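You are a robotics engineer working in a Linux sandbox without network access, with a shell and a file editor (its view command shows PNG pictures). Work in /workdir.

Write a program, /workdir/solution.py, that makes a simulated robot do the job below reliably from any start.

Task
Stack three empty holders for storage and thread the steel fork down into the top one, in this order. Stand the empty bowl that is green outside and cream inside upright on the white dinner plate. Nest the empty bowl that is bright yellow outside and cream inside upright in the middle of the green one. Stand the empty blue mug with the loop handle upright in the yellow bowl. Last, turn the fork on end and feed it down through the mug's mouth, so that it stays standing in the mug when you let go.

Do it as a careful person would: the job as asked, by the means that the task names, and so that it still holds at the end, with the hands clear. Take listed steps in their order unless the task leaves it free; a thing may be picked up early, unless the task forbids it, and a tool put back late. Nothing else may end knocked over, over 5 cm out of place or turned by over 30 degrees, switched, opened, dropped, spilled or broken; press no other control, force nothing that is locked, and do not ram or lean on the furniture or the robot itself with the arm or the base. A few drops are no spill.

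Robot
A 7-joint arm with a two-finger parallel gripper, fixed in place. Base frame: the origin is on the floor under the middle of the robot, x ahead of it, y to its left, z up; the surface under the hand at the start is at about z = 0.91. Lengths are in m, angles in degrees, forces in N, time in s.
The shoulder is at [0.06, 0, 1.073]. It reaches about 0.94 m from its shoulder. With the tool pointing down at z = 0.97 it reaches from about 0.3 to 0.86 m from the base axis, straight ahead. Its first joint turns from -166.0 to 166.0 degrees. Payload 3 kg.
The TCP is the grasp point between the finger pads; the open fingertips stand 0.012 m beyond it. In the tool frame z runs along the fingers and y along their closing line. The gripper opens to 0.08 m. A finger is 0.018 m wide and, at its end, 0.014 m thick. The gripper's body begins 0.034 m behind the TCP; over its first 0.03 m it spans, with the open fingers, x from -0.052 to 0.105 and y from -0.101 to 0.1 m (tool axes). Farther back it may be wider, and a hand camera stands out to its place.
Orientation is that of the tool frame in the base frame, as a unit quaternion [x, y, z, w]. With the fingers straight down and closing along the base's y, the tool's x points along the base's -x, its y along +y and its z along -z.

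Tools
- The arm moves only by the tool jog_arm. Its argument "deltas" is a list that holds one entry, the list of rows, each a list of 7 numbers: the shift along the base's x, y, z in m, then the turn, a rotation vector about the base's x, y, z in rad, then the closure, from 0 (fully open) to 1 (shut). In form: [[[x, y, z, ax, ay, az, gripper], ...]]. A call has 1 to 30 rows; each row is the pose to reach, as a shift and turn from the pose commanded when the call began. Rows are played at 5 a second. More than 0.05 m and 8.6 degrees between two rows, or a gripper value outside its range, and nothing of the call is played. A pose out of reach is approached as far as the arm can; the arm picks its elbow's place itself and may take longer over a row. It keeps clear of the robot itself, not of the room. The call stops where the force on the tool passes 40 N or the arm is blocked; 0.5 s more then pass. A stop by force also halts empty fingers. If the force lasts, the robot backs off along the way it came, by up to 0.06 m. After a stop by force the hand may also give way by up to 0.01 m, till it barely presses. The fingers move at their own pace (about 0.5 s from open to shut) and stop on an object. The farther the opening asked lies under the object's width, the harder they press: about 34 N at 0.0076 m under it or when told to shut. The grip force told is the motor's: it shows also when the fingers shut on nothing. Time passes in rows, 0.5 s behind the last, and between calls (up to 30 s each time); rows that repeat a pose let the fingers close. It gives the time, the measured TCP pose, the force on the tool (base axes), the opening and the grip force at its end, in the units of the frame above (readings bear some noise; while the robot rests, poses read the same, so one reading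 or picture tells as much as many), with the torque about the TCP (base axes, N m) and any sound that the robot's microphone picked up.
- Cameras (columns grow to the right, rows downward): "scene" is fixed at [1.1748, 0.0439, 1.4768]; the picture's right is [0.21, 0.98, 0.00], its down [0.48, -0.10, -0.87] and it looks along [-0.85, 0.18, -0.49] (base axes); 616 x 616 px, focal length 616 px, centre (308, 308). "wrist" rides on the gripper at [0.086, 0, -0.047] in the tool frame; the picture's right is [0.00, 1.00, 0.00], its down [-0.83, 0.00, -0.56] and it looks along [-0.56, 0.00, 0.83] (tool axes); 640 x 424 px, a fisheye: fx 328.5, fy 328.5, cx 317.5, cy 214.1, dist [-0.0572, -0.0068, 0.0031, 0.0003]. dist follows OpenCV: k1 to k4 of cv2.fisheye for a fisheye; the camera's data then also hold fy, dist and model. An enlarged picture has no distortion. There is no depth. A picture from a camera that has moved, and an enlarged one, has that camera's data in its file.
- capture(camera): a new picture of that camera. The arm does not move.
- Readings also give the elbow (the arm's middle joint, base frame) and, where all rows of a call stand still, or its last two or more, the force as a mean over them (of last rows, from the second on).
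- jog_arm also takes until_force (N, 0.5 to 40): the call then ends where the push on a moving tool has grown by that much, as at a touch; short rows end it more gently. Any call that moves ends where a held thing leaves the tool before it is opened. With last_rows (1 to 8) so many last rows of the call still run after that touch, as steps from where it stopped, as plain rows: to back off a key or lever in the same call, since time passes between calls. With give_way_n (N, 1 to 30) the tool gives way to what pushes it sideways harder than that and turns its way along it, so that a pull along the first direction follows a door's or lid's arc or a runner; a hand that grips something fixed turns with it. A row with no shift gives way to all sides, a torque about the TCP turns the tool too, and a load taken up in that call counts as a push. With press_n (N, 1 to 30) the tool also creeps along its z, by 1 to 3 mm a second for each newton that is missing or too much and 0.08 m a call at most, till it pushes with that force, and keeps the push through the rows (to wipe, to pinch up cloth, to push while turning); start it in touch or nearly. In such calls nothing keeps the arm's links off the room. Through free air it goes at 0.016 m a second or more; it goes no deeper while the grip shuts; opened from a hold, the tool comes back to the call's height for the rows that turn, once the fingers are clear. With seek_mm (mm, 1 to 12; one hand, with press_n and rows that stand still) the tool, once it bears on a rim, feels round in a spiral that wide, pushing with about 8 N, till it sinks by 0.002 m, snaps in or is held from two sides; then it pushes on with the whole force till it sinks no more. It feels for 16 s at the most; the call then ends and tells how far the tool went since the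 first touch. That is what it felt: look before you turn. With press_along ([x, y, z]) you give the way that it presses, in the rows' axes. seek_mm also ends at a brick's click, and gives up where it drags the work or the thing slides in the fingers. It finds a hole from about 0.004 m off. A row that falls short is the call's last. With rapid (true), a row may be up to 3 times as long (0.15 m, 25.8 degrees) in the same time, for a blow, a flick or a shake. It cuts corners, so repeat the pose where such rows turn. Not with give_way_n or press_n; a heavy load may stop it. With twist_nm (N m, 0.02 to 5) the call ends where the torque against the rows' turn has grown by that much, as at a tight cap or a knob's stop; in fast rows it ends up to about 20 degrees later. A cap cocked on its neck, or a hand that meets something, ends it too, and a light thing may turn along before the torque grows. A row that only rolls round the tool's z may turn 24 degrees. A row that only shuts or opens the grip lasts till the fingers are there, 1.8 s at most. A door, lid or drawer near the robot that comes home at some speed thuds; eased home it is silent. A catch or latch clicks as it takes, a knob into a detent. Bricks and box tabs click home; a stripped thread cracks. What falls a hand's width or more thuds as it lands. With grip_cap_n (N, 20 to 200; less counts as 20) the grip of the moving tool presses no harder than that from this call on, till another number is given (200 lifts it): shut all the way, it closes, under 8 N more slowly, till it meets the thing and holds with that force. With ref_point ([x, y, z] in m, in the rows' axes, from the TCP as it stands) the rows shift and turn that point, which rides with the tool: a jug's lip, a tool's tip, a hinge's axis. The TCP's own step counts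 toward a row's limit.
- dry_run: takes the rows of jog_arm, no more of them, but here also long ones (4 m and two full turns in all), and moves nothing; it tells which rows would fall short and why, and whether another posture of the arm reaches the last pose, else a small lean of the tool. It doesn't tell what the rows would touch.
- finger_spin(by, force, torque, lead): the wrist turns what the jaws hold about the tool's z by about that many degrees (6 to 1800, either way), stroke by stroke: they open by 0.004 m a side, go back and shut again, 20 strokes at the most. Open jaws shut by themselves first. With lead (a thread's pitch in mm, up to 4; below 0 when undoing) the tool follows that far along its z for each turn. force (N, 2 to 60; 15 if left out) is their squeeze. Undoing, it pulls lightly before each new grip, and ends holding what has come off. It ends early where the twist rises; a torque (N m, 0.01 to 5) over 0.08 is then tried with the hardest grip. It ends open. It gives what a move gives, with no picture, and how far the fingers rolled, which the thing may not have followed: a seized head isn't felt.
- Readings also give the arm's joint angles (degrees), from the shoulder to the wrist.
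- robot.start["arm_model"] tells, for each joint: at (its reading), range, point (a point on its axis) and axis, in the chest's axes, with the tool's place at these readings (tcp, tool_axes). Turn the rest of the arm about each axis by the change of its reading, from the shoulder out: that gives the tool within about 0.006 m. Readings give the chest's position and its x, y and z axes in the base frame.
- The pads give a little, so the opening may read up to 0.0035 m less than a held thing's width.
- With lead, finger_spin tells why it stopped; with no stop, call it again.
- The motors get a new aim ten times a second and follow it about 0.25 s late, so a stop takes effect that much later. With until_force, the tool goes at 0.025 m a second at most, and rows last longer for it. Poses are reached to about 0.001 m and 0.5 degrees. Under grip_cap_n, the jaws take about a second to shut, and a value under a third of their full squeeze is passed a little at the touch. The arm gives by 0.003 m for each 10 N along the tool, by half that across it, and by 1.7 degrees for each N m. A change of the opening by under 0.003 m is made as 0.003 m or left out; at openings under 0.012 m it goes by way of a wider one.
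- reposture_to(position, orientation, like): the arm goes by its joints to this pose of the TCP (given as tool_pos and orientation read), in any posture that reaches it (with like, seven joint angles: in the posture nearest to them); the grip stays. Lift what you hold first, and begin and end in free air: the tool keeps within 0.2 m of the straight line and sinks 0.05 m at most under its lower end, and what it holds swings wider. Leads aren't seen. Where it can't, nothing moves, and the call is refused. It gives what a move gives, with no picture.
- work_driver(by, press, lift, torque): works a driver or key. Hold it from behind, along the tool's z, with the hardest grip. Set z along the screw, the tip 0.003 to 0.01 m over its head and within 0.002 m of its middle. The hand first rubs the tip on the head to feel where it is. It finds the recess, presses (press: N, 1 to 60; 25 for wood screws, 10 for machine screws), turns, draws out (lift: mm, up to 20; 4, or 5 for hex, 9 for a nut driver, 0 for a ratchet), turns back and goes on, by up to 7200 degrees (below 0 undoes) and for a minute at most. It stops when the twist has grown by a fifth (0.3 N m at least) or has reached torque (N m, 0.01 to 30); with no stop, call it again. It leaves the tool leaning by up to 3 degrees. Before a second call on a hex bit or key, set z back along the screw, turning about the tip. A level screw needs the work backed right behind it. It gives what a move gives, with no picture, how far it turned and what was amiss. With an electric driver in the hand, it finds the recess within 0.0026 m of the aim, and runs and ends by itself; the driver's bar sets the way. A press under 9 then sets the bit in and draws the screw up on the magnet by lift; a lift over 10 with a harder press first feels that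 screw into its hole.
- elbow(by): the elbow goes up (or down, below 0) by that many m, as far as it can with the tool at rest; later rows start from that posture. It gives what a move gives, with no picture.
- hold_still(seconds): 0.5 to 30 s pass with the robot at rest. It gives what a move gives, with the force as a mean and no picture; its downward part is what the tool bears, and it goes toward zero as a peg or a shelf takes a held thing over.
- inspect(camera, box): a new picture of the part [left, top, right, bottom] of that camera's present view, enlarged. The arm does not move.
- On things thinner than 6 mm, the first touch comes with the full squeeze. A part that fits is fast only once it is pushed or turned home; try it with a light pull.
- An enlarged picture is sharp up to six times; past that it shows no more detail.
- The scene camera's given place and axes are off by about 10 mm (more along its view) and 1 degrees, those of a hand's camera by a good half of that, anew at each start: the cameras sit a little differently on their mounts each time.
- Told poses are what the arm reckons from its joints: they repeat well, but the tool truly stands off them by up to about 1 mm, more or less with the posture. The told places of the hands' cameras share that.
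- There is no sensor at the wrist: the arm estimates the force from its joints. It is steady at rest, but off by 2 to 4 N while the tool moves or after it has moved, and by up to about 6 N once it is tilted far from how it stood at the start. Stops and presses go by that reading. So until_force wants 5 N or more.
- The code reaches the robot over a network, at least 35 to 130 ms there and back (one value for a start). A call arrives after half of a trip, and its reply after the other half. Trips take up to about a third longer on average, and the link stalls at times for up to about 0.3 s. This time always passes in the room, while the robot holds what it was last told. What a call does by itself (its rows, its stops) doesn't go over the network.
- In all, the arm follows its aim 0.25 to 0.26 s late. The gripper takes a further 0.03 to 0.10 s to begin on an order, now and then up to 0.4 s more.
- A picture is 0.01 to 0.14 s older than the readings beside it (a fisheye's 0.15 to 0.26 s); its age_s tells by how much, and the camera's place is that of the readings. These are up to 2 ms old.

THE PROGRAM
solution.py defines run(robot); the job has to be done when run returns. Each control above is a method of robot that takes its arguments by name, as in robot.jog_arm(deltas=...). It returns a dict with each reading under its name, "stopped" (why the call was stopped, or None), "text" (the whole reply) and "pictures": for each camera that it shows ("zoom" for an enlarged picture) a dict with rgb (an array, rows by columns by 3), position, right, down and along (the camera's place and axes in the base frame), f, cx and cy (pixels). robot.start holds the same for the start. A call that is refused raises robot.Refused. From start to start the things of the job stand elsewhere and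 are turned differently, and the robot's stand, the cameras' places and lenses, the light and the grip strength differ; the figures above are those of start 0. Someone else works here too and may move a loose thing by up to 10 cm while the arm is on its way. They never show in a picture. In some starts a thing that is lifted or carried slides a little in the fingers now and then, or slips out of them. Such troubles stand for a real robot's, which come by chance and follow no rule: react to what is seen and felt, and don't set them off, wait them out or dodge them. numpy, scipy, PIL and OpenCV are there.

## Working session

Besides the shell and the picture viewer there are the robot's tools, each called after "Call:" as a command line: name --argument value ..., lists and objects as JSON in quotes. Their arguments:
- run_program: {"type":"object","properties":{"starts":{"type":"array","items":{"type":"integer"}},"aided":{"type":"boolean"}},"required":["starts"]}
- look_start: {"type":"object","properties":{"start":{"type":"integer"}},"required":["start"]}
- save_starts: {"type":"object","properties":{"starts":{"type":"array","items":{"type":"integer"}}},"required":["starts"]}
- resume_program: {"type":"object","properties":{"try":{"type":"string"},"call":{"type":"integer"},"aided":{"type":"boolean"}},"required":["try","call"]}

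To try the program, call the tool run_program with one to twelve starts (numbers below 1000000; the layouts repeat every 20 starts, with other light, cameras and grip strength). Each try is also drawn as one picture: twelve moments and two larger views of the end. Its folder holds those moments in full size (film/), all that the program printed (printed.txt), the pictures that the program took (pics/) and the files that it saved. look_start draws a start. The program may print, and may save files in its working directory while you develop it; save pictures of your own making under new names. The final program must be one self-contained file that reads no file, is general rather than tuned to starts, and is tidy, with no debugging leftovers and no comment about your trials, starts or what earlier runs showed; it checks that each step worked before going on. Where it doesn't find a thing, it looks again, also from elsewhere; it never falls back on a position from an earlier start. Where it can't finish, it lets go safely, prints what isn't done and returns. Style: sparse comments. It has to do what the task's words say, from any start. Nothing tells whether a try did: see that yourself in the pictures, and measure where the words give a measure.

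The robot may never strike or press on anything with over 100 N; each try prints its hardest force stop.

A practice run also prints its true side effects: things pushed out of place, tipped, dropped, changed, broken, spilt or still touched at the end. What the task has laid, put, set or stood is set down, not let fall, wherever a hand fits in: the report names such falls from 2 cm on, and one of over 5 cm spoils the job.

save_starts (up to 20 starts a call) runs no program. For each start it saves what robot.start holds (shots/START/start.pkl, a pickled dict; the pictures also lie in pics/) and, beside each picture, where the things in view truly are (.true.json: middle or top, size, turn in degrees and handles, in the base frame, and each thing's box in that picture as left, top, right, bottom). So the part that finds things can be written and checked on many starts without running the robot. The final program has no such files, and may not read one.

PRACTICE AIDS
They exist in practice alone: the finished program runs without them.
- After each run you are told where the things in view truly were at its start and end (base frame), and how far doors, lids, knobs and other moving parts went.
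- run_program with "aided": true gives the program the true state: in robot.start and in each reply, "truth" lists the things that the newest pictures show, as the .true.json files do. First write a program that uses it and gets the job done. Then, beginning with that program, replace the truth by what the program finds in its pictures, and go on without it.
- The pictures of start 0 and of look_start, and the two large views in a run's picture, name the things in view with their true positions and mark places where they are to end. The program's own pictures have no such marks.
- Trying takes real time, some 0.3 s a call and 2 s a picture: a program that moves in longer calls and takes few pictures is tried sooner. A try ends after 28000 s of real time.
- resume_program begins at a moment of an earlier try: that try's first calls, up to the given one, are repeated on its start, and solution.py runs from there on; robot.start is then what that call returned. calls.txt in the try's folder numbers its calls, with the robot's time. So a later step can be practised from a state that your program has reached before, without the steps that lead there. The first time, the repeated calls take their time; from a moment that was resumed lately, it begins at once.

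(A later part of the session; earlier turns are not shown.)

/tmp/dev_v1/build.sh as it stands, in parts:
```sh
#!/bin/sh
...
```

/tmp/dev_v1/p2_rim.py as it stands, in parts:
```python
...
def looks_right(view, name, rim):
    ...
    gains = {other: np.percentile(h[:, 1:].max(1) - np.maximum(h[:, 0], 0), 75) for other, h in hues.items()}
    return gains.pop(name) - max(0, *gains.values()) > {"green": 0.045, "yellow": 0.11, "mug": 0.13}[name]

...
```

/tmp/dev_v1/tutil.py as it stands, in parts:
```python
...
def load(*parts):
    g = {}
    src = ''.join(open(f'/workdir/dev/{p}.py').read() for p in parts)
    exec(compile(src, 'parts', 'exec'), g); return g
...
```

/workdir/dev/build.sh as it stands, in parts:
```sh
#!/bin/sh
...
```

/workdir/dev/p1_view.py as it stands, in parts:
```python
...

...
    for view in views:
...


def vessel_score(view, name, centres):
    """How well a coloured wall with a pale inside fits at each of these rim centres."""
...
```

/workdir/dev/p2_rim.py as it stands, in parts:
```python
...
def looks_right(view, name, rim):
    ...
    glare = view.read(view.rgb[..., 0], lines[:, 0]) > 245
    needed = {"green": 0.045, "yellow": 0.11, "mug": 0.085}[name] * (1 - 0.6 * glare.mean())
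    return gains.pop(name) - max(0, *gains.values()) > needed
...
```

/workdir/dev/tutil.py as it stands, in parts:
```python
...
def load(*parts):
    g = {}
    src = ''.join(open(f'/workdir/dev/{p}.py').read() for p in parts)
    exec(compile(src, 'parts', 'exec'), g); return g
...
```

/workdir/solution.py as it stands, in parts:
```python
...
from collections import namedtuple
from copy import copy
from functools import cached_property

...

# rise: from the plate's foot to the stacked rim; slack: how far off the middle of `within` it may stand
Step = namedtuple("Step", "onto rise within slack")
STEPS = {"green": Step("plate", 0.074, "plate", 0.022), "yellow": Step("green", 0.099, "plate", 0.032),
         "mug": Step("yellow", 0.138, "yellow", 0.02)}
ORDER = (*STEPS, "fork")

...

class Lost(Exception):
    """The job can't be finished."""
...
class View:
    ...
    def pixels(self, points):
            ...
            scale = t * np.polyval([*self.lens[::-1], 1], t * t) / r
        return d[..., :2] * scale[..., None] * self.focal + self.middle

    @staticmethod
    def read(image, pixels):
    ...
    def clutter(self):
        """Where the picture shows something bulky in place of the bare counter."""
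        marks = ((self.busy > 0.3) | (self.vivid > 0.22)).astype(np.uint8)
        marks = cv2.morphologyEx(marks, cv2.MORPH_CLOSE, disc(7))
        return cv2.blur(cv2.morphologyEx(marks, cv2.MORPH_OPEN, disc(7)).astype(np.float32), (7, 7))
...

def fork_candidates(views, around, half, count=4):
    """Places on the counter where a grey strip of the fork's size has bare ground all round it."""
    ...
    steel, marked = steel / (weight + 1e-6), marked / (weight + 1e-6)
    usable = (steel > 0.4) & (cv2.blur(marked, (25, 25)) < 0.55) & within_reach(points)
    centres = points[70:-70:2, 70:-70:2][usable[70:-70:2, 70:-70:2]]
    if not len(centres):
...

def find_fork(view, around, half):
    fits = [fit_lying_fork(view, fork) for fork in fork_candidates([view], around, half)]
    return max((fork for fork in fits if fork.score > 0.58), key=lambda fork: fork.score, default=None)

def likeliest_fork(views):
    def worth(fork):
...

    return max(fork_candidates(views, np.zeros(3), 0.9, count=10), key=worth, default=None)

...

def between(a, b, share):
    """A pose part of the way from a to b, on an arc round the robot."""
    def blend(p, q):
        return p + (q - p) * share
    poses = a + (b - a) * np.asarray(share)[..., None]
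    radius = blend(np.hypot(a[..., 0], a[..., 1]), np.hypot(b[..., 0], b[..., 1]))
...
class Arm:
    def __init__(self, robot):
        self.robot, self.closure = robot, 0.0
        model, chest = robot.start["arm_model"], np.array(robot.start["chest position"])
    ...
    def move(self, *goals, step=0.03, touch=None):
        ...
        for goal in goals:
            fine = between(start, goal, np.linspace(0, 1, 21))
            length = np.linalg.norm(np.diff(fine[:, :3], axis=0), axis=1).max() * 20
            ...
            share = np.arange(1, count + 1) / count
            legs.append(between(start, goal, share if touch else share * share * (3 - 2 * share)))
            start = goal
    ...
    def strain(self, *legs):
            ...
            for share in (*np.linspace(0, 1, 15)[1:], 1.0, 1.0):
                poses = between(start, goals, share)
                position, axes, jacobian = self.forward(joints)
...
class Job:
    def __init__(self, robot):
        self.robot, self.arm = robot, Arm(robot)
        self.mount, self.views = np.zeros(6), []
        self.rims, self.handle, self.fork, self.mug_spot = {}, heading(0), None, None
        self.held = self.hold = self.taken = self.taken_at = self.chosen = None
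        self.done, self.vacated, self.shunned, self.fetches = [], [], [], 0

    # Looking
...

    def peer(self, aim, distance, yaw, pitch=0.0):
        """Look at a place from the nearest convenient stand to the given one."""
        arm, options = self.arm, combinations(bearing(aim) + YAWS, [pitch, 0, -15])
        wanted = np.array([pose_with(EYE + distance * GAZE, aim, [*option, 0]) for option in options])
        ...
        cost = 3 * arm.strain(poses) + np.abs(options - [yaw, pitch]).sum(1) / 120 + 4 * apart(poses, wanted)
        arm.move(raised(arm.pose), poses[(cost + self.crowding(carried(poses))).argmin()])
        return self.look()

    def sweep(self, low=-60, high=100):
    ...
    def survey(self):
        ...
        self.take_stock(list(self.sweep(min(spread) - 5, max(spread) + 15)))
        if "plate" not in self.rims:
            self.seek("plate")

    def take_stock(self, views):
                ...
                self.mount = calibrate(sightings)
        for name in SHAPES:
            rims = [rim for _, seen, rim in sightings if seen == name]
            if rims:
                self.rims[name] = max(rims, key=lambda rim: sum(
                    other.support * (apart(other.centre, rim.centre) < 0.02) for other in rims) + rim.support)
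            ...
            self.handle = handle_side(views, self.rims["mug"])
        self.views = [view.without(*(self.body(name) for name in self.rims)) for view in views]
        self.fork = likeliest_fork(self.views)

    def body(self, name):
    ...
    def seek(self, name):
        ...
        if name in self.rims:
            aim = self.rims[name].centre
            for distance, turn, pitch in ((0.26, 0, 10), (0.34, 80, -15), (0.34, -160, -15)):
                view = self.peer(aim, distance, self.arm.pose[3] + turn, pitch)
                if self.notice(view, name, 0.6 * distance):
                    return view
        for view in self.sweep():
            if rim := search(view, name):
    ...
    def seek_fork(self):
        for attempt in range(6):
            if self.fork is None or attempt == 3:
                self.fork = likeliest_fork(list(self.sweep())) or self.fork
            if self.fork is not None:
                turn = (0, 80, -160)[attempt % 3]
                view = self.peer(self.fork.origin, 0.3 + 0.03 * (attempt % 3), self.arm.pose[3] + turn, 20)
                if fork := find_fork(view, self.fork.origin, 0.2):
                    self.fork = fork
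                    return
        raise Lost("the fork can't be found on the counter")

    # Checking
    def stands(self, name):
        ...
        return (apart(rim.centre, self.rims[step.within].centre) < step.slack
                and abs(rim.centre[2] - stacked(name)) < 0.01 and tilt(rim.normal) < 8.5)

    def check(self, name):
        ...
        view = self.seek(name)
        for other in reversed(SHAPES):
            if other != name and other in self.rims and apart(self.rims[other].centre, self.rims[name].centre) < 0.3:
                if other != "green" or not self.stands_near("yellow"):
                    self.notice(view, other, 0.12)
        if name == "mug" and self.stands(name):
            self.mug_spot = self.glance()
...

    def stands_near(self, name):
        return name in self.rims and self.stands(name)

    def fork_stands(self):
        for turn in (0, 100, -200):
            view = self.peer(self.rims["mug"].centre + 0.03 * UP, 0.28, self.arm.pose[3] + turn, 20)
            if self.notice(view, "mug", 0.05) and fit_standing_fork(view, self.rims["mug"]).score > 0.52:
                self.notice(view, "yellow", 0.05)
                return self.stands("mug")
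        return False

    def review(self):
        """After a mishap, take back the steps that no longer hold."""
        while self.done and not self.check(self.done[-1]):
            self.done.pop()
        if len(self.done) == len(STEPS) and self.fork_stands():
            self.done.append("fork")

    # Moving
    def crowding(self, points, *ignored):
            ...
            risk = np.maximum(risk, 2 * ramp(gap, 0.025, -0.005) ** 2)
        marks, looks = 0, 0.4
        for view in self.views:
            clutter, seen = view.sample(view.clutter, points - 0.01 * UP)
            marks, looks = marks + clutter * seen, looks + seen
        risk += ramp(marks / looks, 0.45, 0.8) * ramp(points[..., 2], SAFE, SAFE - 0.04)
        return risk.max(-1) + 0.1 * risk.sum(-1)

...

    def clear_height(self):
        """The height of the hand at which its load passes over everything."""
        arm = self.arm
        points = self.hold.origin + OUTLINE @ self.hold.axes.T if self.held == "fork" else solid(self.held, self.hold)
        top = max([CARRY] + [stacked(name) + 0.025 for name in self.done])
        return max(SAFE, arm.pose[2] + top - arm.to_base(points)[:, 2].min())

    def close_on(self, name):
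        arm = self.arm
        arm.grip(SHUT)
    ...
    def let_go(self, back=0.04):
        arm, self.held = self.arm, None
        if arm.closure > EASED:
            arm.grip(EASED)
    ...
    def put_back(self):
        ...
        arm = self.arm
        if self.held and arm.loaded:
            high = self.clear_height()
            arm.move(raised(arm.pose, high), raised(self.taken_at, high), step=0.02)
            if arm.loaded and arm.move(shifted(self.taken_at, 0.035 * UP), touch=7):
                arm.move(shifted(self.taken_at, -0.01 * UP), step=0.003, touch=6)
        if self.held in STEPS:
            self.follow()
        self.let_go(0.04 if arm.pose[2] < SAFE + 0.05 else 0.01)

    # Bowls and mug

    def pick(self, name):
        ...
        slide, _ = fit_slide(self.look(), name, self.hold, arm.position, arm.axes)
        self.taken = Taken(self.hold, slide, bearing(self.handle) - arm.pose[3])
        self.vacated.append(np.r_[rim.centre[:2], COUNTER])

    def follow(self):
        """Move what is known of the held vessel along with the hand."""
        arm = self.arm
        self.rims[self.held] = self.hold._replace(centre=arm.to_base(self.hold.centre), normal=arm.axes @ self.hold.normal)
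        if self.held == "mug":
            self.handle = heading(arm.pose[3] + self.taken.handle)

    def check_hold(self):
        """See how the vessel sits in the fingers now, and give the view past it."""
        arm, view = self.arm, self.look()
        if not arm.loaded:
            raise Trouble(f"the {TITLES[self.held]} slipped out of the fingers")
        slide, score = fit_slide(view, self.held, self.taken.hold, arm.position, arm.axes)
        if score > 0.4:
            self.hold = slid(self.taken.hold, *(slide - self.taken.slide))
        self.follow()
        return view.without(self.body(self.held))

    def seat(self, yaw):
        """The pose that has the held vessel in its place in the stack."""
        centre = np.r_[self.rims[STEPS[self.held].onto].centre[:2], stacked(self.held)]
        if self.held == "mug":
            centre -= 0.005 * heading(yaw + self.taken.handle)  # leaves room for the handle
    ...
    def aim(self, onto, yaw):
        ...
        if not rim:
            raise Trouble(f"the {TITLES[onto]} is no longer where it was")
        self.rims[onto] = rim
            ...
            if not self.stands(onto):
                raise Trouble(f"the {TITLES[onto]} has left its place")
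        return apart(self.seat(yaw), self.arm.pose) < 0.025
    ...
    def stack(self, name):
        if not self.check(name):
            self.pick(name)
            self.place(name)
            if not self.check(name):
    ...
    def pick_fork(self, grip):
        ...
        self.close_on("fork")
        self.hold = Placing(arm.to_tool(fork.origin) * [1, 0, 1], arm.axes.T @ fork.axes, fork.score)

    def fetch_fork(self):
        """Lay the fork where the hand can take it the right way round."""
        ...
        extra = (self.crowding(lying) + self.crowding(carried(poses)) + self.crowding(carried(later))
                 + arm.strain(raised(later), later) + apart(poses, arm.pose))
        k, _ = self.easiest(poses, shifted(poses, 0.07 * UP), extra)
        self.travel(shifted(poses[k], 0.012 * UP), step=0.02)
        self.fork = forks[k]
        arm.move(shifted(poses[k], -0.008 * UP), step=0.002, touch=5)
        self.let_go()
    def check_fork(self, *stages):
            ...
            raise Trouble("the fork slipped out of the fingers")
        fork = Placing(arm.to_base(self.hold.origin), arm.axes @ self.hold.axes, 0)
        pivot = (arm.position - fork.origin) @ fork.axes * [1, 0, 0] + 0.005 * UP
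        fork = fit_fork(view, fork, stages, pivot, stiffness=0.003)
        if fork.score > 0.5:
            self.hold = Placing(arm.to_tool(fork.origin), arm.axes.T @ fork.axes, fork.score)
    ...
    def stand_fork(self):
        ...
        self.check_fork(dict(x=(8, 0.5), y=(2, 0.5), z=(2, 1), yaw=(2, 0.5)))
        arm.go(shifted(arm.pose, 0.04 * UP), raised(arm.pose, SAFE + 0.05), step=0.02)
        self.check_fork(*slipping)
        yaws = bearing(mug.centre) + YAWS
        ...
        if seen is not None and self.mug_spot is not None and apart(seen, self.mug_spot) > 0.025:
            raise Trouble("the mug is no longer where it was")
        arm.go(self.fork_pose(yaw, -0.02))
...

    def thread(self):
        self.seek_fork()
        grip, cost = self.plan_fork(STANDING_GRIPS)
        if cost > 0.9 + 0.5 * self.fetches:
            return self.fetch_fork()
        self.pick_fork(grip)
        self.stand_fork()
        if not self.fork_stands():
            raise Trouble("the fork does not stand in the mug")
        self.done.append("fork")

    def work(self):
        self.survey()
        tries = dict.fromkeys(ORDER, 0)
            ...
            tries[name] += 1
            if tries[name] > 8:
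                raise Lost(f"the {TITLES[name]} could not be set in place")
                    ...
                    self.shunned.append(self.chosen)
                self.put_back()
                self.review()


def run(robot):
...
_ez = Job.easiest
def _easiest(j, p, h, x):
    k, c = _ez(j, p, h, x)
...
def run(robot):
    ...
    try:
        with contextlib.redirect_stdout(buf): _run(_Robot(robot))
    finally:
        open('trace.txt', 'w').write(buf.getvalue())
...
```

```bash
cd /workdir && python - <<'EOF'
import re
p='dev/p2_rim.py'; s=open(p).read()
s=s.replace('"mug": 0.13}','"mug": 0.085}')
open(p,'w').write(s)
p='dev/p1_view.py'; s=open(p).read()
if 'def front_edge' not in s:
    s=s.replace('''def vessel_score(''','''def front_edge(views, things):
    """The counter's edge between the robot and these things on it: its inward normal and its distance."""
    turns, distances = combinations(np.arange(-120, 120, 1.0), np.arange(0.15, 0.7, 0.005)).T
    keep = (things @ heading(turns).T).min(0) > distances + 0.02
    turns, distances = turns[keep, None], distances[keep, None, None]
    points = distances * heading(turns) + np.linspace(-0.5, 0.5, 40)[:, None] * heading(turns + 90) + COUNTER * UP
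    steps, looks = 0, 0.5
    for view in views:
        (inner, seen), (outer, also) = (view.sample(view.light, points + k * heading(turns)) for k in (0.005, -0.005))
        steps, looks = steps + ramp(np.abs(inner - outer), 0.03, 0.15) * seen * also, looks + seen * also
    k = (steps / looks).mean(1).argmax()
    return heading(turns[k, 0]), distances[k, 0, 0]


def vessel_score(''')
open(p,'w').write(s)
EOF
cat > dev/t20.py <<'EOF'
import sys, glob, time, os; sys.path.insert(0, 'dev')
from tutil import *
G = load(*ALL); globals().update(G)
ims = []
for f in sys.argv[1:]:
    L = pickle.load(open(f + '/log.pkl', 'rb')); j = Job(FakeRobot(start_of(f + '/')))
    S = [x for x in L if 'survey' in x['by']]; y = L[len(S)]
    j.rims = {k: Rim(*v, 0, 0) for k, v in y['rims'].items()}; j.handle = y['handle']
    V = [view_of(G, j.arm, x, y['mount']) for x in S]
    j.views = [v.without(*(j.body(n) for n in j.rims)) for v in V]
    t0 = time.time(); n, d = front_edge(j.views, np.array([r.centre for r in j.rims.values()])); T = truth0(start_of(f + '/'))
    print(f, bearing(n).round(), round(d, 3), f'{time.time() - t0:.1f}s', {k: round(T[k] @ n - d, 3) for k in TITLES})
    P = grid([0.45, 0.3], 0.65, 0.0045, COUNTER)[::-1, ::-1]
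    acc = 0; w = 1e-9
    for v in V:
        k = v.sample(v.light, P)[1] / ((P - v.position) ** 2).sum(-1) ** 6
        acc = acc + np.stack([v.sample(v.rgb[..., c].astype(np.float32), P)[0] for c in range(3)], -1) * k[..., None]; w = w + k
    top = (acc / w[..., None]).astype(np.uint8)
    top[np.abs(P @ n - d) < 0.003] = 255, 0, 0
    ims.append(top)
ims += [ims[0] * 0] * (-len(ims) % 4)
cv2.imwrite('/tmp/a.png', np.vstack([np.hstack(ims[k:k + 4]) for k in range(0, len(ims), 4)])[..., ::-1])
EOF
python dev/t20.py runs/021_start{2,3,4,7,9,10,11,12} runs/015_start{1,5,6,8}
```

```text
runs/021_start2 45.0 0.42 0.6s {'plate': np.float64(0.117), 'green': np.float64(0.282), 'yellow': np.float64(0.092), 'mug': np.float64(0.092), 'fork': np.float64(0.25)}
runs/021_start3 0.0 0.37 0.4s {'plate': np.float64(0.182), 'green': np.float64(0.291), 'yellow': np.float64(0.132), 'mug': np.float64(0.069), 'fork': np.float64(0.067)}
runs/021_start4 45.0 0.37 0.4s {'plate': np.float64(0.182), 'green': np.float64(0.292), 'yellow': np.float64(0.126), 'mug': np.float64(0.064), 'fork': np.float64(0.101)}
runs/021_start7 45.0 0.375 0.4s {'plate': np.float64(0.177), 'green': np.float64(0.291), 'yellow': np.float64(0.102), 'mug': np.float64(0.123), 'fork': np.float64(0.082)}
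runs/021_start9 45.0 0.42 0.4s {'plate': np.float64(0.245), 'green': np.float64(0.249), 'yellow': np.float64(0.181), 'mug': np.float64(0.047), 'fork': np.float64(0.236)}
runs/021_start10 45.0 0.42 0.4s {'plate': np.float64(0.149), 'green': np.float64(0.254), 'yellow': np.float64(0.137), 'mug': np.float64(0.065), 'fork': np.float64(0.07)}
runs/021_start11 45.0 0.37 0.4s {'plate': np.float64(0.182), 'green': np.float64(0.228), 'yellow': np.float64(0.068), 'mug': np.float64(0.071), 'fork': np.float64(0.112)}
runs/021_start12 45.0 0.375 0.4s {'plate': np.float64(0.177), 'green': np.float64(0.262), 'yellow': np.float64(0.1), 'mug': np.float64(0.044), 'fork': np.float64(0.07)}
runs/015_start1 45.0 0.47 0.4s {'plate': np.float64(0.183), 'green': np.float64(0.245), 'yellow': np.float64(0.119), 'mug': np.float64(0.069), 'fork': np.float64(0.157)}
runs/015_start5 45.0 0.42 0.4s {'plate': np.float64(0.157), 'green': np.float64(0.262), 'yellow': np.float64(0.159), 'mug': np.float64(0.112), 'fork': np.float64(0.157)}
runs/015_start6 45.0 0.37 0.3s {'plate': np.float64(0.252), 'green': np.float64(0.255), 'yellow': np.float64(0.106), 'mug': np.float64(0.034), 'fork': np.float64(0.163)}
runs/015_start8 45.0 0.37 0.4s {'plate': np.float64(0.182), 'green': np.float64(0.232), 'yellow': np.float64(0.174), 'mug': np.float64(0.078), 'fork': np.float64(0.063)}
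```

View /tmp/a.png

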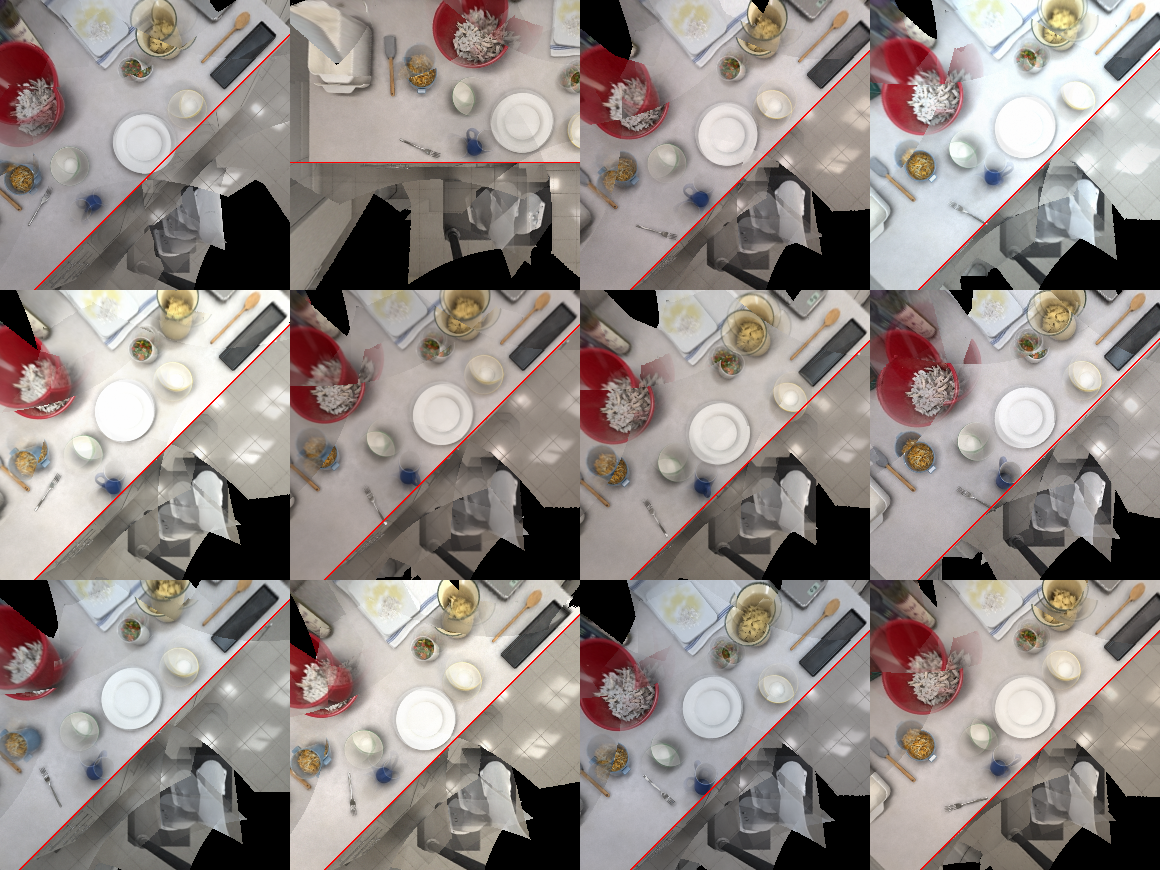

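```bash
cd /workdir && cp -r dev /tmp/dev_v2 && python - <<'EOF'
def edit(p, *pairs):
    p = f'dev/{p}.py'; s = open(p).read()
    for a, b in pairs:
        assert s.count(a) == 1, (p, s.count(a), a)
        s = s.replace(a, b)
    open(p, 'w').write(s)

edit('p0_head',
('''# rise: from the plate's foot to the stacked rim; slack: how far off the middle of `within` it may stand
Step = namedtuple("Step", "onto rise within slack")
STEPS = {"green": Step("plate", 0.074, "plate", 0.022), "yellow": Step("green", 0.099, "plate", 0.032),
         "mug": Step("yellow", 0.138, "yellow", 0.02)}
''', '''# rise: from the plate's foot to the stacked rim; slack, tilt: how far off the middle of `within` it may stand
Step = namedtuple("Step", "onto rise within slack tilt")
STEPS = {"green": Step("plate", 0.074, "plate", 0.022, 7), "yellow": Step("green", 0.099, "plate", 0.032, 8),
         "mug": Step("yellow", 0.138, "yellow", 0.02, 11)}
'''),
('''class Lost(Exception):''', '''class Moved(Trouble):
    """What the held thing goes onto is not in its place."""


class Lost(Exception):'''))

edit('p1_view',
('''        marks = ((self.busy > 0.3) | (self.vivid > 0.22)).astype(np.uint8)
''', '''        marks = (((self.busy > 0.3) | (self.vivid > 0.22)) * self.sight).astype(np.uint8)
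'''),
('''def front_edge(views, things):
    """The counter's edge between the robot and these things on it: its inward normal and its distance."""
''', '''class Front(namedtuple("Front", "inward distance")):
    """The counter's front edge."""

    def inland(self, points):
        return points @ self.inward - self.distance


def find_front(views, things):
    """The clearest straight edge at the counter's height between the robot and these things."""
'''),
('''    turns, distances = combinations(np.arange(-120, 120, 1.0), np.arange(0.15, 0.7, 0.005)).T
    keep = (things @ heading(turns).T).min(0) > distances + 0.02
''', '''    turns, distances = combinations(np.arange(-120, 120, 1.0), np.arange(0, 0.7, 0.005)).T
    keep = (things @ heading(turns).T > distances + 0.01).all(0)
'''),
('''    return heading(turns[k, 0]), distances[k, 0, 0]
''', '''    return Front(heading(turns[k, 0]), distances[k, 0, 0])
'''))

edit('p3_fork',
('def fork_candidates(views, around, half, count=4):', 'def fork_candidates(views, front, around, half, count=4):'),
('''(cv2.blur(marked, (25, 25)) < 0.55) & within_reach(points)
''', '''(cv2.blur(marked, (25, 25)) < 0.55) & within_reach(points) & (front.inland(points) > 0.01)
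'''),
('''def find_fork(view, around, half):
    fits = [fit_lying_fork(view, fork) for fork in fork_candidates([view], around, half)]''',
'''def find_fork(view, front, around, half):
    fits = [fit_lying_fork(view, fork) for fork in fork_candidates([view], front, around, half)]'''),
('def likeliest_fork(views):', 'def likeliest_fork(views, front):'),
('fork_candidates(views, np.zeros(3), 0.9, count=10)', 'fork_candidates(views, front, np.zeros(3), 0.9, count=10)'))

edit('p4_arm',
('''def between(a, b, share):
    """A pose part of the way from a to b, on an arc round the robot."""
    def blend(p, q):
        return p + (q - p) * share
''', '''def between(a, b, share, point):
    """A pose part of the way from a to b, with this point of the tool on an arc round the robot."""
    def blend(p, q):
        return p + (q - p) * share

    a, b = (shifted(pose, axes_of(pose) @ point) for pose in (a, b))
'''),
('''[..., :2]
    return poses
''', '''[..., :2]
    return shifted(poses, -axes_of(poses) @ point)
'''),
('self.robot, self.closure = robot, 0.0', 'self.robot, self.closure, self.load = robot, 0.0, np.zeros(3)'),
('between(start, goal, np.linspace(0, 1, 21))', 'between(start, goal, np.linspace(0, 1, 21), self.load)'),
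('share * share * (3 - 2 * share)))', 'share * share * (3 - 2 * share), self.load))'),
('between(start, goals, share)', 'between(start, goals, share, self.load)'))

edit('p5_job',
('''        self.mount, self.views = np.zeros(6), []
''', '''        self.mount, self.front, self.clutter = np.zeros(6), None, []
'''),
('''        self.done, self.vacated, self.shunned, self.fetches = [], [], [], 0
''', '''        self.done, self.seated, self.vacated, self.shunned, self.fetches = [], set(), [], [], 0
'''),
('''    def peer(self, aim, distance, yaw, pitch=0.0):
        """Look at a place from the nearest convenient stand to the given one."""
''', '''    def peer(self, aim, distance, yaw, pitch, used=()):
        """Look at a place from the nearest convenient stand to the given one, but not from the used sides."""
'''),
('''        arm.move(raised(arm.pose), poses[(cost + self.crowding(carried(poses))).argmin()])
        return self.look()
''', '''        cost += sum(2 * ramp(np.abs(wrap(options[:, 0] - side)), 100, 0) for side in used)
        arm.move(raised(arm.pose), poses[(cost + self.crowding(carried(poses))).argmin()])
        return self.look()

    def circle_round(self, aim, *stands):
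        """Views of a place at these distances and pitches, each from a new side."""
        used = []
        for distance, pitch in stands:
            yield self.peer(aim, distance, self.arm.pose[3], pitch, used)
            used.append(self.arm.pose[3])
'''),
('''        if "plate" not in self.rims:
            self.seek("plate")
''', '''        for name in SHAPES:
            if name not in self.rims:
                self.seek(name)
'''),
('''        self.views = [view.without(*(self.body(name) for name in self.rims)) for view in views]
        self.fork = likeliest_fork(self.views)
''', '''        bare = [self.past_dishes(view) for view in views]
        self.clutter = [(view, rest.clutter) for view, rest in zip(views, bare)]
        self.front = find_front(bare, np.reshape([rim.centre for rim in self.rims.values()], (-1, 3)))
        self.fork = likeliest_fork(bare, self.front)

    def past_dishes(self, view):
        return view.without(*(self.body(name) for name in self.rims))
'''),
('''            aim = self.rims[name].centre
            for distance, turn, pitch in ((0.26, 0, 10), (0.34, 80, -15), (0.34, -160, -15)):
                view = self.peer(aim, distance, self.arm.pose[3] + turn, pitch)
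                if self.notice(view, name, 0.6 * distance):
                    return view
''', '''            for view in self.circle_round(self.rims[name].centre, (0.26, 10), (0.34, -15), (0.34, 0)):
                if self.notice(view, name, 0.18):
                    return view
'''),
('''        for attempt in range(6):
            if self.fork is None or attempt == 3:
                self.fork = likeliest_fork(list(self.sweep())) or self.fork
            if self.fork is not None:
                turn = (0, 80, -160)[attempt % 3]
                view = self.peer(self.fork.origin, 0.3 + 0.03 * (attempt % 3), self.arm.pose[3] + turn, 20)
                if fork := find_fork(view, self.fork.origin, 0.2):
                    self.fork = fork
                    return
        raise Lost("the fork can't be found on the counter")
''', '''        for everywhere in (False, True):
            if everywhere:
                self.fork = likeliest_fork([self.past_dishes(view) for view in self.sweep()], self.front)
            if self.fork is not None:
                for view in self.circle_round(self.fork.origin, (0.3, 20), (0.33, 20), (0.36, 20)):
                    if fork := find_fork(view, self.front, self.fork.origin, 0.2):
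                        self.fork = fork
                        return
        raise Lost("the fork can't be found on the counter")
'''),
('< 0.01 and tilt(rim.normal) < 8.5)', '< 0.01 and tilt(rim.normal) < step.tilt)'),
('''        for other in reversed(SHAPES):
            if other != name and other in self.rims and apart(self.rims[other].centre, self.rims[name].centre) < 0.3:
                if other != "green" or not self.stands_near("yellow"):
                    self.notice(view, other, 0.12)
''', '''        for other in ("mug", "yellow", "plate"):
            if other != name and apart(self.rims[other].centre, self.rims[name].centre) < 0.3:
                self.notice(view, other, 0.12)
'''),
('''    def stands_near(self, name):
        return name in self.rims and self.stands(name)

    def fork_stands(self):
        for turn in (0, 100, -200):
            view = self.peer(self.rims["mug"].centre + 0.03 * UP, 0.28, self.arm.pose[3] + turn, 20)
            if self.notice(view, "mug", 0.05) and fit_standing_fork(view, self.rims["mug"]).score > 0.52:
                self.notice(view, "yellow", 0.05)
                return self.stands("mug")
        return False

    def review(self):
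        """After a mishap, take back the steps that no longer hold."""
        while self.done and not self.check(self.done[-1]):
            self.done.pop()
        if len(self.done) == len(STEPS) and self.fork_stands():
            self.done.append("fork")
''', '''    def fork_stands(self):
        """Tell whether a fork that was last seen near the mug stands in it."""
        mug = self.rims["mug"].centre
        if self.fork is None or apart(self.fork.origin, mug) > 0.1:
            return False
        for view in self.circle_round(mug + 0.03 * UP, (0.28, 20), (0.28, 10), (0.28, 10)):
            self.notice(view, "mug", 0.12)
            if fit_standing_fork(view, self.rims["mug"]).score > 0.52:
                self.notice(view, "yellow", 0.12)
                if not self.stands("mug"):
                    raise Lost("the mug has left its place")
                return True
        return False
'''),
('''        marks, looks = 0, 0.4
        for view in self.views:
            clutter, seen = view.sample(view.clutter, points - 0.01 * UP)
            marks, looks = marks + clutter * seen, looks + seen
        risk += ramp(marks / looks, 0.45, 0.8) * ramp(points[..., 2], SAFE, SAFE - 0.04)
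''', '''        if self.clutter:
            marks, seen = zip(*(view.sample(clutter, points - 0.01 * UP) for view, clutter in self.clutter))
            risk += (ramp(np.sum(marks, 0) / (np.sum(seen, 0) + 0.4), 0.45, 0.8)
                     * ramp(points[..., 2], SAFE, SAFE - 0.04) * ramp(self.front.inland(points), 0.02, 0.08))
'''),
('''    def clear_height(self):
        """The height of the hand at which its load passes over everything."""
        arm = self.arm
        points = self.hold.origin + OUTLINE @ self.hold.axes.T if self.held == "fork" else solid(self.held, self.hold)
        top = max([CARRY] + [stacked(name) + 0.025 for name in self.done])
        return max(SAFE, arm.pose[2] + top - arm.to_base(points)[:, 2].min())

    def close_on(self, name):
''', '''    def follow(self):
        """Move what is known of the held thing along with the hand."""
        arm = self.arm
        if self.held == "fork":
            self.fork = Placing(arm.to_base(self.hold.origin), arm.axes @ self.hold.axes, self.hold.score)
        else:
            self.rims[self.held] = Rim(arm.to_base(self.hold.centre), arm.axes @ self.hold.normal, 0, None)
        if self.held == "mug":
            self.handle = heading(arm.pose[3] + self.taken.handle)

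    def lift(self):
        """Raise the load, in from the counter's edge, till it passes over everything."""
        arm = self.arm
        self.follow()
        points = self.fork.origin + OUTLINE @ self.fork.axes.T if self.held == "fork" else self.body(self.held)
        rise = max([CARRY] + [stacked(name) + 0.025 for name in self.done]) - points[:, 2].min()
        high = raised(arm.pose, max(SAFE, arm.pose[2] + rise))
        inwards = max(0.12 - self.front.inland(carried(high, arm.load[None])[0]), 0) * self.front.inward
        arm.go(shifted(arm.pose, np.clip(rise, 0, 0.03) * UP), raised(shifted(high, inwards)), step=0.015)

    def close_on(self, name):
'''),
('''        arm, self.held = self.arm, None
        if arm.closure > EASED:''', '''        arm = self.arm
        if self.held:
            self.follow()
        self.held, arm.load = None, np.zeros(3)
        if arm.closure > EASED:'''),
('''        if self.held and arm.loaded:
            high = self.clear_height()
            arm.move(raised(arm.pose, high), raised(self.taken_at, high), step=0.02)
            if arm.loaded and arm.move(shifted(self.taken_at, 0.035 * UP), touch=7):
                arm.move(shifted(self.taken_at, -0.01 * UP), step=0.003, touch=6)
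        if self.held in STEPS:
            self.follow()
''', '''        if self.held and arm.loaded:
            with suppress(Trouble):
                self.lift()
                arm.go(raised(self.taken_at, arm.pose[2]), step=0.02)
                arm.go(shifted(self.taken_at, 0.035 * UP), touch=7)
                arm.go(shifted(self.taken_at, -0.01 * UP), step=0.003, touch=6)
'''),
('''        self.taken = Taken(self.hold, slide, bearing(self.handle) - arm.pose[3])
        self.vacated.append(np.r_[rim.centre[:2], COUNTER])

    def follow(self):
        """Move what is known of the held vessel along with the hand."""
        arm = self.arm
        self.rims[self.held] = self.hold._replace(centre=arm.to_base(self.hold.centre), normal=arm.axes @ self.hold.normal)
        if self.held == "mug":
            self.handle = heading(arm.pose[3] + self.taken.handle)
''', '''        self.taken, arm.load = Taken(self.hold, slide, bearing(self.handle) - arm.pose[3]), self.hold.centre
        self.seated.discard(name)
        self.vacated.append(np.r_[rim.centre[:2], COUNTER])
'''),
('''            high = self.clear_height()
            arm.go(raised(arm.pose, high), step=0.015)
            yaws = bearing(self.rims[onto].centre) + YAWS
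''', '''            self.lift()
            yaws, high = bearing(self.rims[onto].centre) + YAWS, arm.pose[2]
'''),
('''                self.follow()
                return self.let_go()
''', '''                self.seated.add(name)
                return self.let_go()
'''),
('''            raise Trouble(f"the {TITLES[onto]} is no longer where it was")''', '''            raise Moved(f"the {TITLES[onto]} is no longer where it was")'''),
('''raise Trouble(f"the {TITLES[onto]} has left its place")''', '''raise Moved(f"the {TITLES[onto]} has left its place")'''),
('''        if not self.check(name):
            self.pick(name)
''', '''        if not (self.check(name) and name in self.seated):
            self.pick(name)
'''),
('''        self.hold = Placing(arm.to_tool(fork.origin) * [1, 0, 1], arm.axes.T @ fork.axes, fork.score)
''', '''        self.hold = Placing(arm.to_tool(fork.origin) * [1, 0, 1], arm.axes.T @ fork.axes, fork.score)
        arm.load = self.hold.origin
'''),
('''                 + arm.strain(raised(later), later) + apart(poses, arm.pose))''',
 '''                 + arm.strain(raised(later), later) + apart(poses, arm.pose)
                 + ramp(self.front.inland(lying).min(1), 0.05, 0))'''),
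('''        self.fork = forks[k]
''', ''),
('''        fork = Placing(arm.to_base(self.hold.origin), arm.axes @ self.hold.axes, 0)
        pivot = (arm.position - fork.origin) @ fork.axes * [1, 0, 0] + 0.005 * UP
        fork = fit_fork(view, fork, stages, pivot, stiffness=0.003)
''', '''        self.follow()
        pivot = (arm.position - self.fork.origin) @ self.fork.axes * [1, 0, 0] + 0.005 * UP
        fork = fit_fork(view, self.fork, stages, pivot, stiffness=0.003)
'''),
('''        arm.go(shifted(arm.pose, 0.04 * UP), raised(arm.pose, SAFE + 0.05), step=0.02)
''', '''        self.lift()
'''),
('''            raise Trouble("the mug is no longer where it was")''', '''            raise Moved("the mug is no longer where it was")'''),
('''    def thread(self):
        self.seek_fork()
        grip, cost = self.plan_fork(STANDING_GRIPS)
        if cost > 0.9 + 0.5 * self.fetches:
            return self.fetch_fork()
        self.pick_fork(grip)
        self.stand_fork()
        if not self.fork_stands():
            raise Trouble("the fork does not stand in the mug")
        self.done.append("fork")
''', '''    def thread(self):
        if self.fork_stands():
            return self.done.append("fork")
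        self.seek_fork()
        grip, cost = self.plan_fork(STANDING_GRIPS)
        if cost > 0.9 + 0.5 * self.fetches:
            return self.fetch_fork()
        self.pick_fork(grip)
        self.stand_fork()
'''),
('''            if tries[name] > 8:''', '''            if tries[name] > 10:'''),
('''                self.put_back()
                self.review()
''', '''                self.put_back()
                if isinstance(trouble, Moved):
                    self.step_back()
'''),
('''    def work(self):
''', '''    def step_back(self):
        if self.done:
            self.done.pop()
        else:
            self.seek("plate")

    def work(self):
'''),
('''                for view in self.circle_round(self.fork.origin, (0.3, 20), (0.33, 20), (0.36, 20)):
                    if fork := find_fork(view, self.front, self.fork.origin, 0.2):
''', '''                place = np.r_[self.fork.origin[:2], COUNTER]
                for view in self.circle_round(place, (0.3, 20), (0.33, 20), (0.36, 20)):
                    if fork := find_fork(view, self.front, place, 0.2):
'''))
edit('p0_head', ('from copy import copy\n', 'from contextlib import suppress\nfrom copy import copy\n'))
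edit('dbg', ('''    try:
        with contextlib.redirect_stdout(buf): _run(_Robot(robot))
''', '''    try:
        with contextlib.redirect_stdout(buf): _run(_Robot(robot))
    except Exception as e:
        buf.write(_tb.format_exc().replace('\\n', '\\n  ')); print('CRASH', repr(e)[:150], [f'{f.name}:{f.lineno}' for f in _tb.extract_tb(e.__traceback__)[-3:]])
'''), ("def _easiest(j, p, h, x):", "def _easiest(j, p, h, x):"))
EOF
sh dev/build.sh; python -m pyflakes solution.py 2>&1 | head
```

```text
1345 ../solution.py
python3.13: No module named pyflakes
```

```bash
cd /workdir && cat > dev/ed.py <<'EOF'
def edit(p, *pairs):
    p = f'/workdir/dev/{p}.py'; s = open(p).read()
    for a, b in pairs:
        assert s.count(a) == 1, (p, s.count(a), a)
        s = s.replace(a, b)
    open(p, 'w').write(s)
EOF
cat > dev/lint.py <<'EOF'
import ast, builtins, sys, re
src = open('/workdir/solution.py').read().split('# -------------------------')[0]; t = ast.parse(src)
defs, uses, attrs_set, attrs_get = set(), set(), set(), set()
for n in ast.walk(t):
    if isinstance(n, (ast.FunctionDef, ast.ClassDef)): defs.add(n.name)
    elif isinstance(n, ast.Name): (uses if isinstance(n.ctx, ast.Load) else defs).add(n.id)
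    elif isinstance(n, ast.arg): defs.add(n.arg)
    elif isinstance(n, ast.alias): defs.add(n.asname or n.name)
    elif isinstance(n, ast.ExceptHandler) and n.name: defs.add(n.name)
    elif isinstance(n, ast.Attribute): (attrs_get if isinstance(n.ctx, ast.Load) else attrs_set).add(n.attr)
print('undefined', uses - defs - set(dir(builtins)))
print('unused', defs - uses - attrs_get - {'_', 'run', '__init__'}, attrs_set - attrs_get)
own = set(re.findall(r'\b(?:self|arm|job)\.(\w+)', src)); print('unknown attrs', own - defs - attrs_set)
print('long', [i + 1 for i, l in enumerate(src.splitlines()) if len(l) > 124], len(src.splitlines()), 'lines')
EOF
cd dev && python - <<'EOF'
from ed import edit
edit('p0_head', ('from contextlib import suppress\n', ''))
edit('p5_job',
('''    def lift(self):
        """Raise the load, in from the counter's edge, till it passes over everything."""''',
'''    def way_up(self):
        """The poses that raise the load, in from the counter's edge, till it passes over everything."""'''),
('''        arm.go(shifted(arm.pose, np.clip(rise, 0, 0.03) * UP), raised(shifted(high, inwards)), step=0.015)
''', '''        return shifted(arm.pose, np.clip(rise, 0, 0.03) * UP), raised(shifted(high, inwards))
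'''),
('''            with suppress(Trouble):
                self.lift()
                arm.go(raised(self.taken_at, arm.pose[2]), step=0.02)
                arm.go(shifted(self.taken_at, 0.035 * UP), touch=7)
                arm.go(shifted(self.taken_at, -0.01 * UP), step=0.003, touch=6)
''', '''            low, high = self.way_up()
            arm.move(low, high, raised(self.taken_at, high[2]), step=0.02)
            if arm.loaded and arm.move(shifted(self.taken_at, 0.035 * UP), touch=7):
                arm.move(shifted(self.taken_at, -0.01 * UP), step=0.003, touch=6)
'''),
('''            self.lift()
            yaws''', '''            arm.go(*self.way_up(), step=0.02)
            yaws'''),
('''        self.lift()
        self.check_fork''', '''        arm.go(*self.way_up(), step=0.02)
        self.check_fork'''))
EOF
cd ..; sh dev/build.sh; python dev/lint.py; python dev/t7.py 021_start2 021_start7
```

```text
1343 ../solution.py
undefined set()
unused set() set()
unknown attrs {'__dict__', 'inward'}
long [] 1239 lines
  2 8 m [10. -1.  4.] [ 0.1  0.1 -0. ] | p 1.00 1.7 0 | g 1.00 3.4 0 | y 0.88 3.3 0 | m 1.00 2.1 0 h 3 fork 0.79 9 0 19s
  7 6 m [-8. -7. -2.] [ 0.9  0.3 -0.5] | p 1.00 2.0 0 | g 0.99 1.0 0 | y 0.68 4.0 0 | m 1.00 2.7 0 h 0 fork 0.74 14 0 14s
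```

Call:
run_program --starts '[2,3,4,9]' --aided true

```text
start 2: the program ran to its end; ended at 251 s after 122 calls; force stops 0; side effects: none; picture: runs/022_start2/film.png
truly, at the start (base frame, m): cereal bowl middle [0.361, 0.632, 0.944], turned -133.0 degrees; dinner plate middle [0.457, 0.303, 0.922], turned -43.0 degrees; cereal bowl middle [0.627, 0.097, 0.944], turned 4.0 degrees; mug middle [0.18, 0.545, 0.957], turned 133.0 degrees; fork middle [0.173, 0.774, 0.921], turned -32.0 degrees
truly, at the end (base frame, m): cereal bowl middle [0.456, 0.306, 0.95], turned -135.0 degrees; dinner plate middle [0.457, 0.303, 0.922], turned -43.0 degrees; cereal bowl middle [0.456, 0.308, 0.975], turned 0.0 degrees; mug middle [0.446, 0.317, 1.002], turned 133.0 degrees; fork middle [0.439, 0.321, 1.042], turned -38.0 degrees
truly, parts that move: top worktop unit drawer slides from 0 (shut) to 475 (open) mm: 0 at the start, 0 to 0 on the way, 0 at the end; second worktop unit drawer slides from 0 (shut) to 475 (open) mm: 0 at the start, 0 to 0 on the way, 0 at the end; left pan cupboard door turns from 0 (shut) to 108 (open) degrees: 0 at the start, 0 to 0 on the way, 0 at the end

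cpu 37

start 3: the program ran to its end; ended at 248 s after 128 calls; force stops 0; side effects: none; picture: runs/022_start3/film.png
truly, at the start (base frame, m): cereal bowl middle [0.661, 0.168, 0.944], turned 21.0 degrees; dinner plate middle [0.552, -0.095, 0.922], turned -90.0 degrees; cereal bowl middle [0.502, -0.359, 0.944], turned -23.0 degrees; mug middle [0.452, 0.135, 0.957], turned 45.0 degrees; fork middle [0.437, 0.369, 0.921], turned -114.0 degrees
truly, at the end (base frame, m): cereal bowl middle [0.552, -0.09, 0.95], turned -2.0 degrees; dinner plate middle [0.552, -0.095, 0.922], turned -90.0 degrees; cereal bowl middle [0.552, -0.087, 0.975], turned 23.0 degrees; mug middle [0.561, -0.078, 1.001], turned 47.0 degrees; fork middle [0.561, -0.068, 1.042], turned -113.0 degrees
Trying again: the load slipped out of the fingers; Trying again: the fingers missed the fork
cpu 35

start 4: the program ran to its end; ended at 214 s after 103 calls; force stops 0; side effects: none; picture: runs/022_start4/film.png
truly, at the start (base frame, m): cereal bowl middle [0.39, 0.546, 0.944], turned -132.0 degrees; dinner plate middle [0.493, 0.288, 0.922], turned -45.0 degrees; cereal bowl middle [0.622, 0.079, 0.944], turned 137.0 degrees; mug middle [0.205, 0.427, 0.957], turned 91.0 degrees; fork middle [0.059, 0.607, 0.921], turned -107.0 degrees
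truly, at the end (base frame, m): cereal bowl middle [0.492, 0.287, 0.95], turned -140.0 degrees; dinner plate middle [0.493, 0.288, 0.922], turned -45.0 degrees; cereal bowl middle [0.493, 0.285, 0.975], turned 159.0 degrees; mug middle [0.49, 0.297, 1.001], turned 99.0 degrees; fork middle [0.501, 0.305, 1.041], turned -107.0 degrees
truly, parts that move: top worktop unit drawer slides from 0 (shut) to 475 (open) mm: 0 at the start, 0 to 0 on the way, 0 at the end

cpu 31

start 9: the program ran to its end; ended at 248 s after 127 calls; force stops 0; side effects: none; picture: runs/022_start9/film.png
truly, at the start (base frame, m): cereal bowl middle [0.385, 0.561, 0.944], turned 143.0 degrees; dinner plate middle [0.554, 0.387, 0.922], turned -140.0 degrees; cereal bowl middle [0.691, 0.159, 0.944], turned -45.0 degrees; mug middle [0.217, 0.46, 0.957], turned 96.0 degrees; fork middle [0.188, 0.74, 0.921], turned -34.0 degrees
truly, at the end (base frame, m): cereal bowl middle [0.552, 0.388, 0.95], turned 107.0 degrees; dinner plate middle [0.554, 0.387, 0.922], turned -140.0 degrees; cereal bowl middle [0.552, 0.389, 0.975], turned -51.0 degrees; mug middle [0.553, 0.401, 1.002], turned 83.0 degrees; fork middle [0.541, 0.408, 1.041], turned -70.0 degrees
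truly, parts that move: top worktop unit drawer slides from 0 (shut) to 475 (open) mm: 0 at the start, 0 to 0 on the way, 0 at the end; second worktop unit drawer slides from 0 (shut) to 475 (open) mm: 0 at the start, 0 to 0 on the way, 0 at the end
Trying again: the green bowl is no longer where it was
cpu 33
```

```bash
cd /workdir && cut -c1-190 runs/022_start3/trace.txt; grep -h -E "cost|!|\?" runs/022_start{2,4,9}/trace.txt | cut -c1-170
```

```text
 13   28.0 survey  w 0.08 yaw 166  plate sup 1.00 tilt 0/0 e [-1.  1.  1.] | green sup 0.89 tilt 0/0 e [-1.  2.  0.] | yellow sup 0.72 tilt 0/0 e [-1.  1.  0.] | mug sup 1.00 tilt 0/0 e [-0.
 15   49.7 check False w 0.08 yaw 180  green sup 1.00 tilt 0/0 e [-1.  0.  0.] |
 22   62.5 pick  w 0.0034 yaw 155  green sup 0.75 tilt 0/1 e [ 2. -2. -1.] |
      ! call 23 stop stopped in row 6: the held thing left the tool; the commanded pose is now the measured one at [0.641, 0.1002, 1.062] F [-0.1, 0.2, 0.0] w 0.0
Trying again: the load slipped out of the fingers
 26   68.5 put_back  w 0.0199 yaw 156 
      ~ green moved [-0.008 -0.027 -0.001] tilt 0
 28   70.7 check False w 0.0199 yaw 150  green sup 1.00 tilt 0/0 e [-1.  0.  0.] |
 35   83.6 pick  w 0.0032 yaw 155  green sup 0.75 tilt 0/1 e [-1. -2. -2.] |
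 38   90.7 aim True w 0.0032 yaw 157  green sup 0.00 tilt 1/2 e [-2. -0. -3.] | plate sup 0.98 tilt 0/0 e [-1.  1.  1.] |
 43   98.5 lower True w 0.0032 yaw 157  green sup 0.00 tilt 2/2 e [-2.  0. -2.] | plate sup 0.98 tilt 0/0 e [-1.  1.  1.] |
 48  105.6 check True w 0.0202 yaw 150  green sup 1.00 tilt 0/0 e [-1.  1.  0.] |
 50  109.8 check False w 0.0202 yaw 180  yellow sup 1.00 tilt 0/0 e [-2.  2.  0.] |
 57  123.9 pick  w 0.0044 yaw 123  yellow sup 0.93 tilt 0/1 e [-1. -0. -1.] |
 60  129.9 aim True w 0.0044 yaw 141  yellow sup 0.00 tilt 2/2 e [-1. -2. -2.] | green sup 1.00 tilt 0/0 e [-2.  1.  0.] |
 65  137.2 lower True w 0.0044 yaw 141  yellow sup 0.00 tilt 0/2 e [-0. -2. -1.] | green sup 1.00 tilt 0/0 e [-1.  1.  0.] |
 70  143.9 check True w 0.0204 yaw 135  yellow sup 1.00 tilt 0/2 e [-1.  1. -2.] |
 72  147.7 check False w 0.0204 yaw 105  mug sup 1.00 tilt 0/0 e [-1.  1.  1.] h 3 |
 79  161.3 pick  w 0.0057 yaw 48  mug sup 1.00 tilt 0/0 e [ 0.  1. -0.] h 5 |
 82  167.3 aim True w 0.0055 yaw 76  mug sup 0.00 tilt 1/2 e [-1.  1.  0.] h 6 | yellow sup 1.00 tilt 0/2 e [-0.  0. -2.] |
 87  173.8 lower True w 0.0055 yaw 76  mug sup 0.00 tilt 1/1 e [-1.  1.  1.] h 5 | yellow sup 1.00 tilt 0/0 e [-1.  0.  0.] |
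 93  180.4 glance [ 0.54  -0.09   1.048] w 0.0195 yaw 74 
 93  180.4 check True w 0.0195 yaw 74  mug sup 1.00 tilt 5/1 e [-2.  1.  1.] h 1 |
 93  180.4 fork_stands False w 0.0195 yaw 74  mug sup 1.00 tilt 5/1 e [-2.  1.  1.] h 1 | yellow sup 0.84 tilt 0/0 e [-1.  1.  0.] |
 95  186.1 seek_fork  w 0.0195 yaw 28  fork sc 0.75 e [-3.  1. -0.] yaw -0 tilt 0/0 |
 95  186.1 plan_fork ([1.0, 25.0, 0.0, -0.064], 0.01) w 0.0195 yaw 28 
102  201.2 pick_fork raised Blocked('the fingers missed the fork')
Trying again: the fingers missed the fork
105  205.4 put_back  w 0.0199 yaw 23 
105  205.4 fork_stands False w 0.0199 yaw 23  mug sup 1.00 tilt 5/1 e [-2.  1.  1.] h 1 | yellow sup 0.84 tilt 0/0 e [-1.  1.  0.] |
      ~ fork moved [-0.002 -0.097  0.   ] tilt 0
107  207.4 seek_fork  w 0.0199 yaw 29  fork sc 0.64 e [-6.  4. -0.] yaw 1 tilt 0/0 |
107  207.4 plan_fork ([1.0, 25.0, 0.0, -0.064], 0.03) w 0.0199 yaw 29 
114  222.5 pick_fork  w 0.0099 yaw 30  fork sc 0.70 hold [51. -0. 42.] ang 25.1 e [-4. -1. -0.] yaw -0 tilt 0/0 |
115  222.5 check_fork  w 0.0099 yaw 30  fork sc 0.70 hold [53.  0. 45.] ang 25.1 e [-5. -3. -2.] yaw 0 tilt 0/0 |
117  225.8 check_fork  w 0.0099 yaw 33  fork sc 0.84 hold [48. -0. 45.] ang 27.1 e [-3.  0. -4.] yaw 1 tilt 2/1 |
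119  231.2 check_fork  w 0.0099 yaw 70  fork sc 0.74 hold [48.  0. 47.] ang 29.1 e [-3.  2.  1.] yaw 1 tilt 72/71 |
120  231.2 glance [ 0.54  -0.09   1.048] w 0.0099 yaw 70 
126  244.5 stand_fork  w 0.0197 yaw 75 
      ~ fork moved [ 0.003 -0.012 -0.129] tilt 62
      standing score 0.72
128  247.9 fork_stands True w 0.0197 yaw 72  mug sup 1.00 tilt 9/1 e [-2.  1.  4.] h 1 | yellow sup 0.88 tilt 0/0 e [-1.  1.  0.] |
      cost 14.21 extra 1.46
      cost 1.95 extra 1.89
      cost 12.93 extra 1.19
      cost 0.79 extra 0.78
```

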